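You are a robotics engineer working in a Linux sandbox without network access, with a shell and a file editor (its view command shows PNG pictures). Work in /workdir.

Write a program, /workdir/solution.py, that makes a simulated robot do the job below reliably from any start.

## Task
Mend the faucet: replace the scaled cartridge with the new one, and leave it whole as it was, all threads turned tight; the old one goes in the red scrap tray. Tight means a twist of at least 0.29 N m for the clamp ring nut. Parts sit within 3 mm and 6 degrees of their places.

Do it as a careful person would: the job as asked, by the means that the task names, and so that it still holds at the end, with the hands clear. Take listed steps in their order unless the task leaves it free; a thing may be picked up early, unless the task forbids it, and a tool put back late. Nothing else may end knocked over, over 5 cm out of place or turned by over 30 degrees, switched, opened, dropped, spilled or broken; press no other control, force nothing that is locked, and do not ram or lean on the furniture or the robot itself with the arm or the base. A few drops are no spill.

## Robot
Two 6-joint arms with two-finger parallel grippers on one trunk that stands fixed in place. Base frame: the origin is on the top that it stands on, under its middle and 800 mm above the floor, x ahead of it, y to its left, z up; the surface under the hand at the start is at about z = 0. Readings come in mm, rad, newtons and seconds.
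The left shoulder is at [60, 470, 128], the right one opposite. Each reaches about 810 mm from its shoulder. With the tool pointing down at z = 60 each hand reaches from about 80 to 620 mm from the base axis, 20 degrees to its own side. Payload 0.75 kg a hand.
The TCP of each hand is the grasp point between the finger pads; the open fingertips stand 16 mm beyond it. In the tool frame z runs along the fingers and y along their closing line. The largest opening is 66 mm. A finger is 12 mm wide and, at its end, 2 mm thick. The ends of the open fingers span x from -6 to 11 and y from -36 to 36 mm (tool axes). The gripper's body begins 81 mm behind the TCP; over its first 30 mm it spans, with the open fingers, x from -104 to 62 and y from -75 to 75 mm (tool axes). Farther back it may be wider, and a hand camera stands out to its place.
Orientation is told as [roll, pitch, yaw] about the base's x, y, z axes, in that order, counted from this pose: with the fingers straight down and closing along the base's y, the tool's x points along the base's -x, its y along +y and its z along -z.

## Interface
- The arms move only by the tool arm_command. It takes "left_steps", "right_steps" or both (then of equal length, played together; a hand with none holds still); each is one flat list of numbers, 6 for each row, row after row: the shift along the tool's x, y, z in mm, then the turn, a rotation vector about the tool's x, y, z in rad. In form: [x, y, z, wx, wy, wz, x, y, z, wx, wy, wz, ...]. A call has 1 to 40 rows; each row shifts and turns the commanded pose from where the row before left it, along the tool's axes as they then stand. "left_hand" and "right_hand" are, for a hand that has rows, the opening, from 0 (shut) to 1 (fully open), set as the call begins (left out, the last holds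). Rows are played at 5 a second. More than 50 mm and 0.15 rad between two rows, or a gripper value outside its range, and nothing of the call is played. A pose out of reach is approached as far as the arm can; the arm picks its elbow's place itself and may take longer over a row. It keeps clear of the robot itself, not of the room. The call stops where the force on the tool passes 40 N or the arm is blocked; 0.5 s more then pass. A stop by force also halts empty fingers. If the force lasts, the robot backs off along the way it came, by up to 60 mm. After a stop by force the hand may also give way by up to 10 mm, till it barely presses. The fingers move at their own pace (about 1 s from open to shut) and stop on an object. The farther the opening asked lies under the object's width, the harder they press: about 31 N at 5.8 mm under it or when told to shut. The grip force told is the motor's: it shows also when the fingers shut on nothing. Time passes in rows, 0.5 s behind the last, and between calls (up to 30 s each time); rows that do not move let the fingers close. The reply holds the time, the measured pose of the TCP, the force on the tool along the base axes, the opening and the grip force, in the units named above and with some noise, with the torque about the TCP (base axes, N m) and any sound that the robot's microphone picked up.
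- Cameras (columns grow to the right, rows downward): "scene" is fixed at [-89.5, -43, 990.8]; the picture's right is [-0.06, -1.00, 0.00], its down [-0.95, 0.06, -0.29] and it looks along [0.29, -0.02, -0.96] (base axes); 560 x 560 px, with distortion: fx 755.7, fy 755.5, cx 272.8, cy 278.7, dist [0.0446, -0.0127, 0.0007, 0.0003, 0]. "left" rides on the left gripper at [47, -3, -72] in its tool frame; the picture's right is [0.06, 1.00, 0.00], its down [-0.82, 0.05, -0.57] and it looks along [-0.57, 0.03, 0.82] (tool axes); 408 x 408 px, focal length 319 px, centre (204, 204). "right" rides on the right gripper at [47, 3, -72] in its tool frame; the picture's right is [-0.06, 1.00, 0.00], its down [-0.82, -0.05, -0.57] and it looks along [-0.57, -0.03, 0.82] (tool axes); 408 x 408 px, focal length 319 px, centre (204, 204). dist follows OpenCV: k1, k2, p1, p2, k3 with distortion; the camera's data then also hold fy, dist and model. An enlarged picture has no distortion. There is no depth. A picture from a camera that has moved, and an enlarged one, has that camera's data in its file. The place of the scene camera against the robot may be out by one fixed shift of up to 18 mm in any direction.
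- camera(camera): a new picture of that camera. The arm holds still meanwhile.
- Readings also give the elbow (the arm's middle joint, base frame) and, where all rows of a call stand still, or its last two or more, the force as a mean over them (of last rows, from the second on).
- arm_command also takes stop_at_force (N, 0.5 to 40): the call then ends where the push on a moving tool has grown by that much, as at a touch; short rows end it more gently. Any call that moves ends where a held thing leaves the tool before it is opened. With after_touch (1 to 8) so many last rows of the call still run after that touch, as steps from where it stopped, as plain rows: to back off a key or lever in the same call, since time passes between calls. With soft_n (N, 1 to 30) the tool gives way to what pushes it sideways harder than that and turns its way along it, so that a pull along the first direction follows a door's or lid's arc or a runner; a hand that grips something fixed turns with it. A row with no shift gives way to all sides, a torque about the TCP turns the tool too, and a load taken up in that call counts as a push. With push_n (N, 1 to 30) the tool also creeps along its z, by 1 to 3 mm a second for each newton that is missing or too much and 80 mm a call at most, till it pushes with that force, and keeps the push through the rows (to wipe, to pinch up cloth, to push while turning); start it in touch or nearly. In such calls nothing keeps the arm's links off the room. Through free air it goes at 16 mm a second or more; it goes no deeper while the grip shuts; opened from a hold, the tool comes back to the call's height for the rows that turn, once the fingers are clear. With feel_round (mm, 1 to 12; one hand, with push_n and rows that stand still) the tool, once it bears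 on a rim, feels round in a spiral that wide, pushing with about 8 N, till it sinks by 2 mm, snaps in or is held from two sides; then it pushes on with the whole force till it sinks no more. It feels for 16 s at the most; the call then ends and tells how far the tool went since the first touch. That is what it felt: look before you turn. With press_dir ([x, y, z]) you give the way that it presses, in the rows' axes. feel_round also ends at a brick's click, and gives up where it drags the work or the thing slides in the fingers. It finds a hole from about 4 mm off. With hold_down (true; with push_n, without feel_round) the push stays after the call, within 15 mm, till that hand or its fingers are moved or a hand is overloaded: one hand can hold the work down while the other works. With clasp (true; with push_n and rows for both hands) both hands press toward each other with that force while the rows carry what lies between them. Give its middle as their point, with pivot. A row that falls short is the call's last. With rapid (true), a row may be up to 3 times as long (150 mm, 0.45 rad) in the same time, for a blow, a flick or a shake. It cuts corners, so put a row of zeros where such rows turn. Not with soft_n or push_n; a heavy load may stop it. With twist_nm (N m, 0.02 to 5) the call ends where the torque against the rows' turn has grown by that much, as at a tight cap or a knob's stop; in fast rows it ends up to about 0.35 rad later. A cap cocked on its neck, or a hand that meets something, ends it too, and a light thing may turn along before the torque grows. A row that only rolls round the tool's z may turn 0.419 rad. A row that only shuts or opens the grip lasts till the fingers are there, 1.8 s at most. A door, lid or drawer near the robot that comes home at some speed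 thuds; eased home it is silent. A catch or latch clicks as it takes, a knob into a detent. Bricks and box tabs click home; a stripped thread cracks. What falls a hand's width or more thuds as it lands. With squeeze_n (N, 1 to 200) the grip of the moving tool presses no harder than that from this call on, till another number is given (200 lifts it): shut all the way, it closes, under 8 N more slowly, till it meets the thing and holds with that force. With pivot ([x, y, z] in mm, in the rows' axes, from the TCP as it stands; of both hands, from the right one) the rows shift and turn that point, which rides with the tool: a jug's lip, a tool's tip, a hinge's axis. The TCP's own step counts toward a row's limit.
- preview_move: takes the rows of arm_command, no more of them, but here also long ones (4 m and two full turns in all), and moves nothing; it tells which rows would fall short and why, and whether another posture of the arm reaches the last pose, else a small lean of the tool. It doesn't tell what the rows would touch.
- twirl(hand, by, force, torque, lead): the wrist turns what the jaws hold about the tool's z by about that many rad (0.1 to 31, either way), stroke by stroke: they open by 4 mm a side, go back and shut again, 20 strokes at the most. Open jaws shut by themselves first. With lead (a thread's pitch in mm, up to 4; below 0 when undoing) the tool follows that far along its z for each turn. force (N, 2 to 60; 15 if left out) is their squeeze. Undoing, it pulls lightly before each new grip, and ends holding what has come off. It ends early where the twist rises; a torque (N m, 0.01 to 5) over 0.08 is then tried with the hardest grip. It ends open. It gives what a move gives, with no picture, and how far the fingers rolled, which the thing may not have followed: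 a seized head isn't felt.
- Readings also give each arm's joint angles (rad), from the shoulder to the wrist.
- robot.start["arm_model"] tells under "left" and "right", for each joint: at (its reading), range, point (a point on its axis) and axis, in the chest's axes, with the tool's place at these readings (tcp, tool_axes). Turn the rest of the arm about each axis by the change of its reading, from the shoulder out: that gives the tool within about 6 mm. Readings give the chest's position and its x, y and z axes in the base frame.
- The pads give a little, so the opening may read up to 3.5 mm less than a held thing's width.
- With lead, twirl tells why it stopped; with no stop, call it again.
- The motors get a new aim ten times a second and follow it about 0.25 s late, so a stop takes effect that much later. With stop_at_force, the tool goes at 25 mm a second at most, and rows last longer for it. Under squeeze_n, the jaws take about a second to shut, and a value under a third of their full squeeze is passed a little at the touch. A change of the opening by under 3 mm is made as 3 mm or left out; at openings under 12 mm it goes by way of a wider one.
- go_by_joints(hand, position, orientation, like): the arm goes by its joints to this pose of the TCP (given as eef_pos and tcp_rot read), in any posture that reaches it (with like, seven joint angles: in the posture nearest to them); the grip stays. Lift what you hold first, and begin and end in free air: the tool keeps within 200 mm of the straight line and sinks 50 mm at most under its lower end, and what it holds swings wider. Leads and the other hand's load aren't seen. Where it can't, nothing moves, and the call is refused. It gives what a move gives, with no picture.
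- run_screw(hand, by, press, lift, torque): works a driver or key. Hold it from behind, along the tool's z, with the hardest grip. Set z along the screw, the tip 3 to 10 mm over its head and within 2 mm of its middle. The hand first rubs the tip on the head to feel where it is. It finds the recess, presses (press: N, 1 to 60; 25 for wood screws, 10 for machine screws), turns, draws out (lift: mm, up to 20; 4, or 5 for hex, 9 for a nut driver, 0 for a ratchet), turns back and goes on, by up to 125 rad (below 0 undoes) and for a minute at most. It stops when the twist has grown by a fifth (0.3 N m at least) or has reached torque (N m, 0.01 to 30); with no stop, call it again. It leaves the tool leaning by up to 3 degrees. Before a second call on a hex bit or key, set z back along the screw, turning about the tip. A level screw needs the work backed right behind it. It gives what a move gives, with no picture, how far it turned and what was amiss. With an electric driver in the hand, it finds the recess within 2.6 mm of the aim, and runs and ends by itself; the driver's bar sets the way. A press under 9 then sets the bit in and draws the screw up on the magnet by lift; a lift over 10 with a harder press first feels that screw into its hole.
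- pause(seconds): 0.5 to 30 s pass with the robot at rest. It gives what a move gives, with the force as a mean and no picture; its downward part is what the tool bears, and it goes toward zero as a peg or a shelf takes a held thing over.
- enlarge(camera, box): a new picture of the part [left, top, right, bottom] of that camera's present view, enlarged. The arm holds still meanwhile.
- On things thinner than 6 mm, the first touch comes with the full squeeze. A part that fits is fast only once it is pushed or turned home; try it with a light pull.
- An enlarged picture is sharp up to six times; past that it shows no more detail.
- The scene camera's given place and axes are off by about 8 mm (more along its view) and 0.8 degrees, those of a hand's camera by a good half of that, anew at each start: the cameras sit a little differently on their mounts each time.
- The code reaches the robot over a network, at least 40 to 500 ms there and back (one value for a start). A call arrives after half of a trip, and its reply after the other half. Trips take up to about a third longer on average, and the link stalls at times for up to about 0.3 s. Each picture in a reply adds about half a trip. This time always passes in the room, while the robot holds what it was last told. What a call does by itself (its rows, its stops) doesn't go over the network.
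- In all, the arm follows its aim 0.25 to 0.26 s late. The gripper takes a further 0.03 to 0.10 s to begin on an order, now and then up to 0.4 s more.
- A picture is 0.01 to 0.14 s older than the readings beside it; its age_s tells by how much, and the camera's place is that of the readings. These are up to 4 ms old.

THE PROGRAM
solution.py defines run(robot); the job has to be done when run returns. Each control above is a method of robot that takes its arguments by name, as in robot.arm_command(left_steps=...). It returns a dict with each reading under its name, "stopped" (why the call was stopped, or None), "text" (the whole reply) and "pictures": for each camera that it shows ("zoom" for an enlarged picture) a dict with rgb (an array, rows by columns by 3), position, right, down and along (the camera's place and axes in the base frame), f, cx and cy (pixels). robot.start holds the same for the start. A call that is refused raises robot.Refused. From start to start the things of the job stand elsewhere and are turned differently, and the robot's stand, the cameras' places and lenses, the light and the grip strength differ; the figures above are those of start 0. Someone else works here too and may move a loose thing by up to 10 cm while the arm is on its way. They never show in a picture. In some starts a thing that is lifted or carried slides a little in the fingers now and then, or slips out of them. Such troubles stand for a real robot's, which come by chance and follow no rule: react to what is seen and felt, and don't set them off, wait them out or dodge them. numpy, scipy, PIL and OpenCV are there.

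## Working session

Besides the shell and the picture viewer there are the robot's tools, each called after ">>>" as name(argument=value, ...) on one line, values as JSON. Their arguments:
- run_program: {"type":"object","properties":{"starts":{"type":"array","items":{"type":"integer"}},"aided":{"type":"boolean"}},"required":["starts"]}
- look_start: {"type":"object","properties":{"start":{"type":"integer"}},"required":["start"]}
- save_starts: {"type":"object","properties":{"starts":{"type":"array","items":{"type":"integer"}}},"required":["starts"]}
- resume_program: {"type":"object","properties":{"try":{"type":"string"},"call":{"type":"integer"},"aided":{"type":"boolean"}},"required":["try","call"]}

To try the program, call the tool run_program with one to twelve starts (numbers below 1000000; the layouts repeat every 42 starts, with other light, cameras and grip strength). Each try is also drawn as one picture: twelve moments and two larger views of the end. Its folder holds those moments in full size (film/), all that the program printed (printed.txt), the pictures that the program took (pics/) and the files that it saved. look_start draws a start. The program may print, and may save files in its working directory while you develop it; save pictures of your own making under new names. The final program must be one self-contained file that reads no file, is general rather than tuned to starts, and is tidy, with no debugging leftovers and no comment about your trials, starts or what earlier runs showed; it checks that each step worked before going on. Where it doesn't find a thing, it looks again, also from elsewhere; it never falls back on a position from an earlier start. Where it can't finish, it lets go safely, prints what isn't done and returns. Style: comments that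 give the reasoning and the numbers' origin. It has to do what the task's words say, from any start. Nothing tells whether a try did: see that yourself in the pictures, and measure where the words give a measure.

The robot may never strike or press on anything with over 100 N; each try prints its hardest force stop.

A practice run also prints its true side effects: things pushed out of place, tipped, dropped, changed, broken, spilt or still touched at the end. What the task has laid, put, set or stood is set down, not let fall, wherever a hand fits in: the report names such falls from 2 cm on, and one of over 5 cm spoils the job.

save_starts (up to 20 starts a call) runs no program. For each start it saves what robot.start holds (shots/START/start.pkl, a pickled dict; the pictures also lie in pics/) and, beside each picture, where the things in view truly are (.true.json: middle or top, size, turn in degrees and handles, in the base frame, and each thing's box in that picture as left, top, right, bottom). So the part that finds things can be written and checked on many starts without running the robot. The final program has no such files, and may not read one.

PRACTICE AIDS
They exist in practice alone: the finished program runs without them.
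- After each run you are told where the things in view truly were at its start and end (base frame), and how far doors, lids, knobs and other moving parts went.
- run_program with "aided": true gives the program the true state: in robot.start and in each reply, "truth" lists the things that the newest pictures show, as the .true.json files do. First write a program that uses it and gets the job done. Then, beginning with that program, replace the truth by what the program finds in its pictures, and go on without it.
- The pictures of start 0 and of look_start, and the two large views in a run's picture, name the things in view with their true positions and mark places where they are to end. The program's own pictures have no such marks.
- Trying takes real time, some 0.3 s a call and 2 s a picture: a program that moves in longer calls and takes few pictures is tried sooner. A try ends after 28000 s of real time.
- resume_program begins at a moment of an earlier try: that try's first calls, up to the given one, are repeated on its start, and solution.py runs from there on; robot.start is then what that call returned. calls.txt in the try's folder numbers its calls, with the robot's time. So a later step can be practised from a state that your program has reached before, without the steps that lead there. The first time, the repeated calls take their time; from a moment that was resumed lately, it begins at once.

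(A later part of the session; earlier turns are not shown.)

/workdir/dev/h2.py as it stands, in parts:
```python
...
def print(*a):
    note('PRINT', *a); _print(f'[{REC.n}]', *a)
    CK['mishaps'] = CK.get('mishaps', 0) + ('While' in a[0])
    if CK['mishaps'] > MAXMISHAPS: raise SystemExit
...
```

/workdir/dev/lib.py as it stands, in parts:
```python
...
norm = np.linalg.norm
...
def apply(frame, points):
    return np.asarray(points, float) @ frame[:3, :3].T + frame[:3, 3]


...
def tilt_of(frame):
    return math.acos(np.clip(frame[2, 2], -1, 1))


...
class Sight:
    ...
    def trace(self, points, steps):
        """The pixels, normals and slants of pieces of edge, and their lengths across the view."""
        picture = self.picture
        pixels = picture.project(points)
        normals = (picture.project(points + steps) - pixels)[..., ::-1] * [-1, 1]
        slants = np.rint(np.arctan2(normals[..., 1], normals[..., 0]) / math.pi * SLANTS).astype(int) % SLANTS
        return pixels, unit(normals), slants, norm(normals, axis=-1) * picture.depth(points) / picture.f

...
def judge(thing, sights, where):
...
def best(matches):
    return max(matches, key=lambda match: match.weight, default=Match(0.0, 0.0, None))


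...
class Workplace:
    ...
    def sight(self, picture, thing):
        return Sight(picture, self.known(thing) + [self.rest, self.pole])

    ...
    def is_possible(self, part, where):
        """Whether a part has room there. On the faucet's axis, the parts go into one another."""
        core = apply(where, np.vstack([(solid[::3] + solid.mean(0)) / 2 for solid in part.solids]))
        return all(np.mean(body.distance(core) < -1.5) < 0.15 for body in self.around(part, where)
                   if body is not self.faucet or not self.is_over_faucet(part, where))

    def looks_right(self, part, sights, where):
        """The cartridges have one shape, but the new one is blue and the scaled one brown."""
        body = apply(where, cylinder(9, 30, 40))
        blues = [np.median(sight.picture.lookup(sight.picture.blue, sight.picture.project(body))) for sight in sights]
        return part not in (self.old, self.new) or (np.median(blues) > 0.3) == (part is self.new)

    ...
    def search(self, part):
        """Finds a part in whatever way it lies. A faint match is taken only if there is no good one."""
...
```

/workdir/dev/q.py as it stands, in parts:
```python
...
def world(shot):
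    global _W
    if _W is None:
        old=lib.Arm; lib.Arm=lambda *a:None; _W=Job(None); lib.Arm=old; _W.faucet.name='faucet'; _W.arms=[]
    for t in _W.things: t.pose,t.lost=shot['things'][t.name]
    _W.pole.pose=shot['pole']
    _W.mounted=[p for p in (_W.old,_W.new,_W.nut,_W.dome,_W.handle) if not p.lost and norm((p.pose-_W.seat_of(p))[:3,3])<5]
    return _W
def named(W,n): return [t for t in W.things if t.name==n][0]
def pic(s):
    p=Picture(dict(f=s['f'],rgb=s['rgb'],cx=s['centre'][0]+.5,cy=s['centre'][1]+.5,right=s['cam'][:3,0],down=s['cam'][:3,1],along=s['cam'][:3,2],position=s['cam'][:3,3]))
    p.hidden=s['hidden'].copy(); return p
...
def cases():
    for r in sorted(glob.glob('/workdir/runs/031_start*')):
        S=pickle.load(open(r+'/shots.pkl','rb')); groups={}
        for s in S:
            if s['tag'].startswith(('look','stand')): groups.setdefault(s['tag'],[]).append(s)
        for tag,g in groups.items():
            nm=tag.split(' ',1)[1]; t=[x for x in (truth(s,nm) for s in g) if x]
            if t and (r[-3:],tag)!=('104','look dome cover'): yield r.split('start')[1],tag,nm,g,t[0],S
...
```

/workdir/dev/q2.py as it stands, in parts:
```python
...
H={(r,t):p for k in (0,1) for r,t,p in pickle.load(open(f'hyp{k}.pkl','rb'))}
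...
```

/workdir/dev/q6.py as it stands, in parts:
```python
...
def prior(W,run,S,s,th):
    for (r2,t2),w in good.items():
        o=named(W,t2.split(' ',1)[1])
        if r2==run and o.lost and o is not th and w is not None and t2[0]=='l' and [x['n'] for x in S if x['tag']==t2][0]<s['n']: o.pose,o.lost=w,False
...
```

View /workdir/dev/a.png

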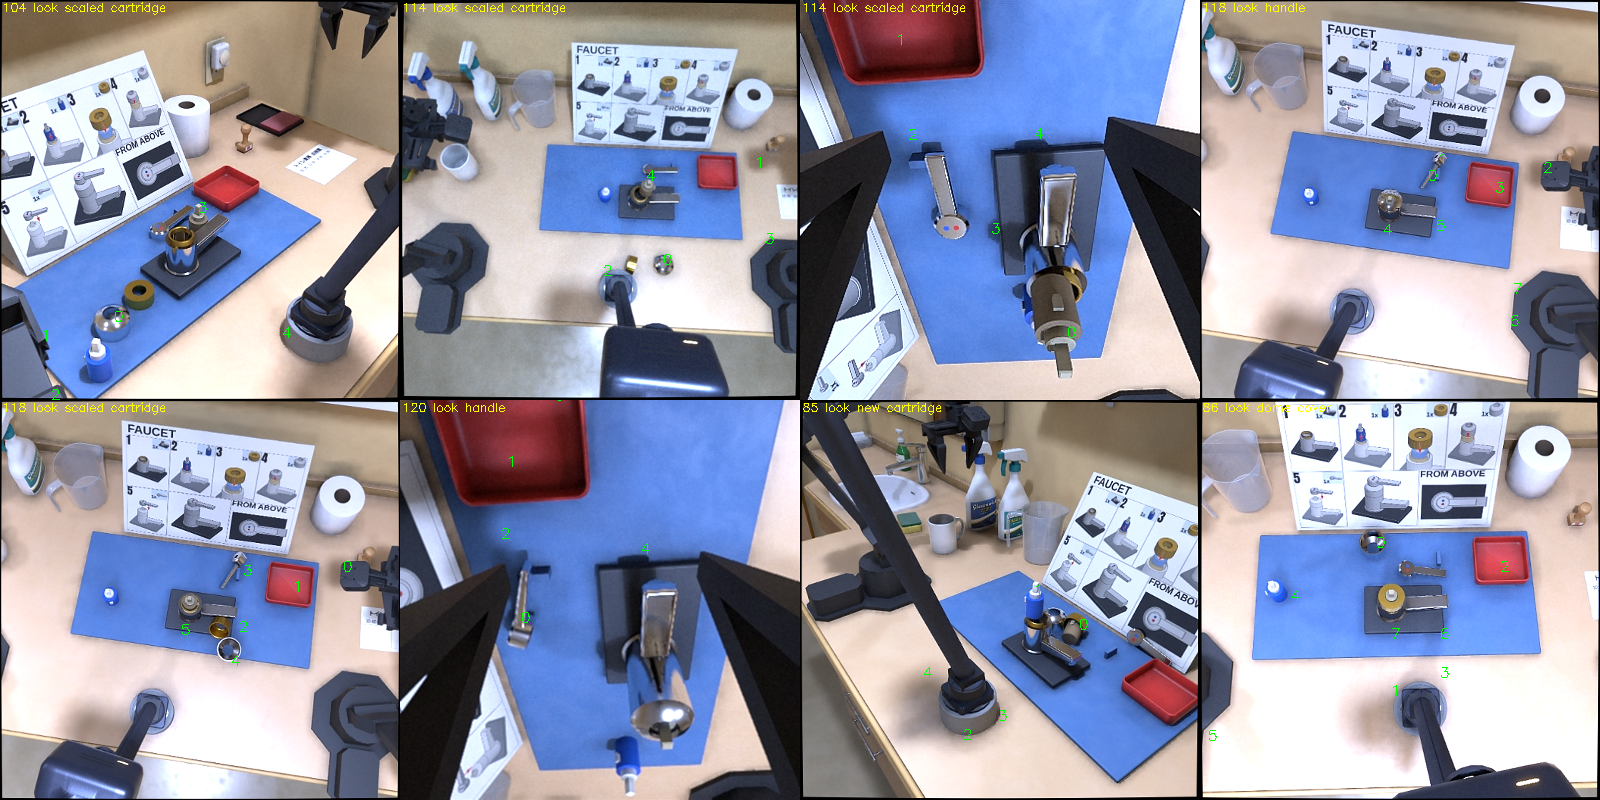

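```bash
cd /workdir/dev; cat > q7.py <<'P'
from q2 import *
from q6 import prior
F=[]
for run,tag,nm,g,t,S in cases():
    W=world(g[0]); th=named(W,nm); th.lost=True; prior(W,run,S,g[0],th); sights=[W.sight(pic(s),th) for s in g]; c=t['c']
    ms=[judge(th,sights,w) for w in H[run,tag] if W.is_possible(th,w) and W.looks_right(th,sights,w)]
    G=best(m for m in ms if norm(apply(m.pose,th.middle)-c)<6); B=best(m for m in ms if norm(apply(m.pose,th.middle)-c)>25)
    if G.quality<0.38: print('weak',run,tag,round(G.quality,2))
    if B.pose is not None and B.quality>0.27: F.append(f"{run} {nm[:4]} w{B.weight:.0f} q{B.quality:.2f} {apply(B.pose,th.middle).round()} t{tilt_of(B.pose)*57.3:.0f}")
print(*F,sep='\n')
P
export OMP_NUM_THREADS=1; python3 q7.py; cd ..; python3 - <<'P'
import re,glob,numpy as np
for r in sorted(glob.glob('runs/03[01]_start*')):
    D={'l':[], 'r':[]}; last={}
    for l in open(r+'/trace.txt'):
        m=re.search(r'follow \d+ miss \[(.*?)\] (\w) \[(.*?)\]',l)
        if m:
            z=float(m[1].split()[2]); D[m[2]].append(z)
    print(r[14:],' '.join(f"{k}:{np.percentile(v,[10,50,90]).round(1)}" for k,v in D.items()),end=' | ')
P
```

```text
weak 120 stand new cartridge 0.32
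weak 120 look handle 0.32
weak 120 look new cartridge 0.21
weak 85 look scaled cartridge 0.16
weak 96 look dome cover 0.36
104 hand w100 q0.30 [176. -50.  14.] t74
104 new  w134 q0.31 [67. 32. 26.] t90
114 hand w128 q0.34 [180. -47.   8.] t30
118 new  w204 q0.38 [-7. 71. 25.] t91
120 hand w83 q0.33 [170.  -7.  19.] t53
120 scal w88 q0.31 [ 76. -65.  29.] t108
89 new  w100 q0.29 [-29.  73.  26.] t87
92 scal w130 q0.36 [152. -38.  28.] t115
93 hand w105 q0.32 [165. -56.  23.] t67
95 hand w87 q0.30 [184. -98.  18.] t109
119 l:[-2.6 -0.8  0.3] r:[-2.4 -0.1  1.5] | 42 l:[-3.  -1.   1.4] r:[-3.  -1.1  1.4] | 52 l:[-5.2 -1.3  0.6] r:[-2.9 -0.4  2.1] | 53 l:[-1.9 -0.3  1.2] r:[-2.2  0.8  2.7] | 57 l:[-2.7 -1.3  0.6] r:[-4.2  0.3  2.4] | 68 l:[-3.1 -1.   0.5] r:[-1.8  1.   4.6] | 70 l:[-4.1 -0.9  0.6] r:[-3.  -1.1  1.1] | 71 l:[-2.3 -1.   0.7] r:[-5.3 -0.7  2.9] | 75 l:[-2.4  0.5  3.4] r:[-2.2 -1.   1.2] | 76 l:[-2.4 -0.4  3. ] r:[-2.6 -1.   0.8] | 80 l:[-2.3 -0.9  0.8] r:[-2.4  0.8  3.4] | 82 l:[-4.9 -1.   2.5] r:[-2.9 -1.4  0.6] | 104 l:[-2.5 -0.9  1.4] r:[-2.4  0.3  2.5] | 114 l:[-2.2  0.2  3.9] r:[-2.3 -0.7  1.1] | 118 l:[-1.9  0.   4.1] r:[-2.7 -1.   0.9] | 120 l:[-2.4 -0.8  1. ] r:[-3.6  0.2  2.8] | 85 l:[-2.4 -0.6  0.7] r:[-2.1 -0.2  2.8] | 86 l:[-2.  -0.7  0.8] r:[-1.5  0.3  3.5] | 88 l:[-3.2 -0.9  1. ] r:[-2.2 -0.1  1.5] | 89 l:[-2.  -0.3  3.3] r:[-3.9 -0.4  1.8] | 92 l:[-2.9 -0.8  1. ] r:[-3.2  0.4  1.3] | 93 l:[-2.8 -1.3  1.1] r:[-2.7  0.   2.6] | 95 l:[-1.9 -0.8  0.7] r:[-2.7  0.6  2.8] | 96 l:[-1.8 -0.2  6.3] r:[-7.6 -0.6  2. ] | 
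```

```bash
cd /workdir; wc -l dev/src/*.py; cat dev/src/10_geom.py dev/src/35_things.py
```

```text
   126 dev/src/10_geom.py
   110 dev/src/20_picture.py
   178 dev/src/30_board.py
   195 dev/src/35_things.py
   144 dev/src/37_matching.py
   214 dev/src/40_model.py
   245 dev/src/50_arm.py
   452 dev/src/55_workplace.py
   356 dev/src/60_job.py
  2020 total
import collections
import contextlib
import functools
import itertools
import math

import cv2
import numpy as np
from scipy.spatial import ConvexHull
from scipy.spatial.transform import Rotation

# Units: mm, rad, N. Unless said otherwise, places are in the BENCH frame: its origin is on the
# table under the faucet's axis, z is up and the spout points along -y.

inv = np.linalg.inv
norm = np.linalg.norm
UP = np.array([0.0, 0.0, 1.0])
TOOL_DOWN = np.diag([-1.0, 1.0, -1.0])      # the tool's axes at roll = pitch = yaw = 0


class Mishap(Exception):
    """A step that did not work this time; the text says what was seen or felt."""


def turn(vector):
    return cv2.Rodrigues(np.asarray(vector, float))[0]


def turn_vector(matrix):
    return Rotation.from_matrix(matrix).as_rotvec()


def pose(axes, place):
    result = np.eye(4)
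    result[:3, :3], result[:3, 3] = axes, place
    return result


def flat_pose(x, y, yaw=0.0, z=0.0):
    return pose(turn([0, 0, yaw]), [x, y, z])


def down_pose(x, y, z, yaw):
    """The tool with its fingers straight down; at yaw 0 they close along y."""
    return pose(turn([0, 0, yaw]) @ TOOL_DOWN, [x, y, z])


def nudged(start, step):
    """A pose shifted by step[:3] and turned about its own origin by step[3:], in outer axes."""
    return pose(turn(step[3:]) @ start[:3, :3], start[:3, 3] + step[:3])


def shifted(start, x=0.0, y=0.0, z=0.0):
    return pose(start[:3, :3], start[:3, 3] + [x, y, z])


def gap(goal, start):
    """The step that nudges start into goal."""
    return np.r_[goal[:3, 3] - start[:3, 3], turn_vector(goal[:3, :3] @ start[:3, :3].T)]


def apply(frame, points):
    return np.asarray(points, float) @ frame[:3, :3].T + frame[:3, 3]


def unit(vectors):
    return vectors / (norm(vectors, axis=-1, keepdims=True) + 1e-12)


def wrap(angle, period=2 * math.pi):
    return (angle + period / 2) % period - period / 2


def heading(frame):
    """The yaw of a frame, read from its y axis, which an upright part and the tool share."""
    return math.atan2(-frame[0, 1], frame[1, 1])


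def bearing(frame):
    """The yaw of a part, read from its x axis, which stays level when it tips or lies."""
    return math.atan2(frame[1, 0], frame[0, 0])


def tilt_of(frame):
    return math.acos(np.clip(frame[2, 2], -1, 1))


def ring(radius, z, count=24):
    angles = np.arange(count) * 2 * math.pi / count
    return np.c_[radius * np.cos(angles), radius * np.sin(angles), np.full(count, float(z))]


def cylinder(radius, bottom, top):
    return np.vstack([ring(radius, bottom), ring(radius, top)])


def box(xs, ys, zs):
    return np.array([[x, y, z] for x in xs for y in ys for z in zs], float)


def sphere(count):
    """Unit vectors, spread evenly by steps of the golden angle."""
    z, angles = (np.arange(count) + 0.5) / count * 2 - 1, np.arange(count) * math.pi * (3 - 5 ** 0.5)
    return np.c_[np.sqrt(1 - z * z) * np.cos(angles), np.sqrt(1 - z * z) * np.sin(angles), z]


def convex(points):
    return points[ConvexHull(points).vertices]


def lathe(*profile, count=24):
    """The rings of a turned shape, each from its radius and height."""
    return [ring(radius, z, count) for radius, z in profile]


def prism(*profile):
    """The rings of a square-cut shape, each from its half width, half depth and height."""
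    return [np.array([[x, y, z], [-x, y, z], [-x, -y, z], [x, -y, z]], float) for x, y, z in profile]


def bar(*profile):
    """The rings of an arm that runs along -y, each from its y, half width, bottom and top."""
    rings = [np.array([[x, y, low], [x, y, high], [-x, y, high], [-x, y, low]], float) for y, x, low, high in profile]
    return rings + [np.tile(rings[-1].mean(0), (4, 1))]


# ---------------------------------------------------------------------------------------------
# The things of the job
# ---------------------------------------------------------------------------------------------

PAD = np.array([3.3, 0.0, 8.0])     # the middle of the fingers' contact, in the tool's frame
LOOKS = sphere(200)                 # the directions that a thing is sketched from


class Body:
    """Something that takes up room: convex solids, given by their corners, and a pose."""

    def __init__(self, solids, where=None):
        self.solids, self.pose = solids, where
        self.lost = where is None       # while it is, a pose only tells where it was last seen
        self.planes = [np.unique(ConvexHull(solid).equations.round(4), axis=0) for solid in solids]

    def covers(self):
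        return [apply(self.pose, solid) for solid in self.solids]

    def lift(self, points, radii):
        """How far each ball must rise to be over the body; -inf where it passes beside it."""
        needed, radii = np.full(points.shape[:-1], -np.inf), np.broadcast_to(radii, points.shape[:-1])
        for planes, corners in zip(self.planes, self.covers()):
            outside = np.maximum(corners.min(0) - points, points - corners.max(0))[..., :2].max(-1)
            near = outside < radii
            normals = planes[:, :3] @ self.pose[:3, :3].T
            depths = radii[near][:, None] - (points[near] - self.pose[:3, 3]) @ normals.T - planes[:, 3]
            steps = depths / np.where(np.abs(normals[:, 2]) < 1e-6, 1e-6, normals[:, 2])
            roof = normals[:, 2] > -1e-6
            leave, enter = steps[:, roof].min(1), steps[:, ~roof].max(1)
            needed[near] = np.maximum(needed[near], np.where(leave > enter, leave, -np.inf))
        return needed

    def distance(self, points):
        """About how far each point is outside the body; below 0 inside it."""
        points = apply(inv(self.pose), points)
        return np.min([(points @ planes[:, :3].T + planes[:, 3]).max(1) for planes in self.planes], 0)

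    def hides(self, points, eye):
        points, eye = apply(inv(self.pose), points), apply(inv(self.pose), eye)
        hidden = np.zeros(len(points), bool)
        for planes in self.planes:
            near, far = (end @ planes[:, :3].T + planes[:, 3] + 0.5 for end in (points, eye))
            shares = near / (near - far + 1e-9)
            hidden |= np.where(near > far, shares, 0).max(1, initial=0) < np.where(near > far, 1, shares).min(1, initial=1)
        return hidden


class Thing(Body):
    """A body that the cameras know by its edges. Its origin is the middle of its foot, z its axis.

    Its surface is given as shells, each a list of rings that run anticlockwise and follow one
    another up the outside. Flat shells are marks on it."""

    def __init__(self, name, shells, solids):
        super().__init__(solids)
        self.name, self.corners = name, np.vstack(solids)
        self.middle = (self.corners.min(0) + self.corners.max(0)) / 2
        self.faces = np.vstack([np.stack([a, np.roll(a, -1, 0), np.roll(b, -1, 0), b], 1)
                                for shell in shells for a, b in zip(shell, shell[1:])])
        self.normals = unit(np.cross(self.faces[:, 2] - self.faces[:, 0], self.faces[:, 3] - self.faces[:, 1]))
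        sides = collections.defaultdict(list)
        for index, face in enumerate(self.faces.round(3).tolist()):
            for a, b in zip(face, face[1:] + face[:1]):
                if a != b:
                    sides[tuple(min(a, b) + max(a, b))].append(index)
        pieces = []
        for ends, faces in sides.items():       # in pieces of about 3 mm
            a, b = np.reshape(ends, (2, 3))
            count = max(1, round(norm(b - a) / 3))
            pieces += [np.r_[a + (b - a) * (i + 0.5) / count, (b - a) / count, faces[0], faces[-1]] for i in range(count)]
        self.pieces, self.sides = np.array(pieces)[:, :6].reshape(-1, 2, 3), np.array(pieces)[:, 6:].astype(int)
        self.sharp = (self.normals[self.sides].prod(1).sum(1) < 0.85) | (self.sides[:, 0] == self.sides[:, 1])

    def centre(self):
        return apply(self.pose, self.middle)

    def edges(self, eye):
        """The pieces (middle and length vector) of the outline and the creases that face an eye."""
        heights = ((eye - self.faces[:, 0]) * self.normals).sum(1)
        front = heights > 0
        facing = front[self.sides].sum(1)
        pieces = self.pieces[(facing == 1) | (self.sharp & (facing == 2))]
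        corners, rays = self.faces[front] - eye, pieces[:, 0] - eye
        hidden = rays @ self.normals[front].T + heights[front] < -0.35
        for walls in np.cross(np.roll(corners, -1, 1), corners).transpose(1, 2, 0):
            hidden &= rays @ walls >= 0
        return pieces[~hidden.any(1)]


# A way to grip: the point between the pads, the opening that it reads, and the closing line in
# the part's frame, where None stands for any line across the part's axis.
Hold = collections.namedtuple("Hold", "point width line")


class Part(Thing):
    """A part of the faucet; its lever or lug points along its -y.

    seat is the height of its foot when it is home, and the first of its holds is the one to mount
    it by. attitudes are the ways that it may lie after a fall. It is set down in the posture
    `upright`; from the `rightings` it tips into that by itself, and the `reposes` are its others."""

    def __init__(self, name, shells, marks, seat, holds, attitudes, upright, rightings, reposes):
        super().__init__(name, shells + marks, [convex(np.vstack(shell)) for shell in shells])
        self.seat, self.holds, self.attitudes = seat, holds, attitudes
        self.upright, self.rightings, self.reposes = upright, rightings, reposes
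        self.bulk = np.vstack([solid.mean(0) + (solid[::step] - solid.mean(0)) * [share, share, 1]
                               for solid in self.solids for share, step in ((1, 1), (0.55, 3), (0.1, 7))])

    def sketches(self):
        """For each of the LOOKS, 48 pieces spread evenly over the edges that it shows."""
        sketches = []
        for look in LOOKS:
            pieces = self.edges(self.middle + 200 * look)
            run = np.cumsum(norm(np.cross(pieces[:, 1], look), axis=1))
            sketches.append(pieces[np.searchsorted(run, (np.arange(48) + 0.5) / 48 * run[-1])])
        return np.array(sketches) - [self.middle, np.zeros(3)]

    def resting(self, axes, point):
        """The pose with these axes that stands on a point of the ground with its middle over it."""
        return pose(axes, point - axes @ self.middle * [1, 1, 0] - UP * (self.corners @ axes[2]).min())

    def grasps(self, where, holds, leans):
        """The tool's poses in the part's frame that come from above it, and the openings they read."""
        level = math.atan2(where[2, 0], -where[2, 1]) if abs(where[2, 2]) < 0.99 else 0.0
        for point, width, line in holds:
            lines = ring(1, 0, 12) @ turn([0, 0, -level]) if line is None else np.array([line, np.negative(line)])
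            for line, lean in itertools.product(lines, leans):
                along = -UP if line[2] == 0 else np.array([1.0, 0, 0])
                axes = np.column_stack([np.cross(line, along), line, along]) @ turn([0, lean, 0])
                if where[2, :3] @ axes[:, 2] < -0.52 and abs(where[2, :3] @ line) < 0.65:
                    yield pose(axes, point - axes @ PAD), width


def pitched(*degrees):
    """Postures turned about x; a positive angle lowers the lever or the lug."""
    return [turn([math.radians(angle), 0, 0]) for angle in degrees]


def rolled(*degrees):
    return [turn([0, math.radians(angle), 0]) for angle in degrees]


def every_tilt(count):
    return np.array([turn(unit(np.cross(UP, axis)) * math.acos(axis[2])) for axis in sphere(count)])


# All sizes are fitted to the parts' edges in pictures; heights and widths agree with touch.

def make_cartridge(name):
    shells = [lathe((0, 0), (17.6, 0), (17.6, 44), (0, 44)), lathe((11.2, 44), (11.2, 53.8), (0, 53.8)),
              prism((4.5, 4.5, 53.8), (4.5, 4.5, 73.5), (0, 0, 73.5)),
              bar((-17.2, 3.6, 26.5, 36), (-20.9, 3.6, 26.5, 36))]
    holds = [Hold(UP * 65, 8, line) for line in ([1, 0, 0], [0, 1, 0])] + [Hold(UP * z, 34, None) for z in (28, 14, 38)]
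    return Part(name, shells, [], 61, holds, every_tilt(300), np.eye(3), [], rolled(90))


def make_nut():
    shells = [lathe((24.7, 0), (24.9, 21.8), (11.8, 21.8), (11.8, 20.8), (22.5, 20.8), (22.5, 0), (24.7, 0))]
    return Part("clamp ring nut", shells, [], 87, [Hold(UP * 12, 48.2, None)], every_tilt(150),
                np.eye(3), pitched(22.5, 34), pitched(90, 180))


def make_dome():
    shells = [lathe((28, 0), (28, 25.5), (13.6, 35.8), (13.6, 33), (25.5, 25.7), (25.5, 0), (28, 0))]
    return Part("dome cover", shells, [], 84, [Hold(UP * 13, 53.5, None)], every_tilt(150),
                np.eye(3), pitched(22.5, 34), pitched(90, 180))


def make_handle():
    shells = [lathe((0, 0), (17.9, 0), (17.9, 17.8), (15.1, 21.5), (0, 21.5)),
              bar((-16, 8.6, 9.3, 18.4), (-83, 7.5, 20.5, 26.4))]
    socket = prism((0, 0, -0.1), (4.4, 4.4, -0.1))
    dots = [[rim + [x, 0, 0] for rim in lathe((3.1, 21.6), (0, 21.6), count=8)] for x in (-5, 5)]
    holds = [Hold(UP * 12, 35, [1, 0, 0]), Hold(UP * 12, 35, None), Hold(UP * 11, 20.5, [0, 0, 1])]
    holds += [Hold(np.array([0, y, z]), width, line) for y, z in ((-45, 17), (-70, 19))
              for width, line in ((15, [1, 0, 0]), (6, [0, 0, 1]))]
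    attitudes = [turn([0, 0, yaw]) @ pitch @ roll for yaw in np.radians(range(0, 360, 10))
                 for pitch in pitched(-14, 0, 16, 33) for roll in rolled(*range(0, 360, 30))]
    # Off its rest it leans over the hub's rim onto the end of the lever.
    return Part("handle", shells, [socket] + dots, 122, holds, np.array(attitudes), pitched(16.5)[0],
                rolled(30, -30, 45, -45) + pitched(-22.5, -45, -60), pitched(177) + rolled(90, -90))


def make_tray():
    walls = [box((x - 2, x + 2), (-55, 55), (0, 28)) for x in (-48, 48)]
    walls += [box((-50, 50), (y - 2, y + 2), (0, 28)) for y in (-53, 53)]
    shell = prism((47, 52, 0), (49.8, 54.8, 28.6), (47.9, 52.9, 28.6), (47.3, 52.3, 3), (0, 0, 3))
    return Thing("scrap tray", [shell], walls)


TRAY_FLOOR = 4.0
```

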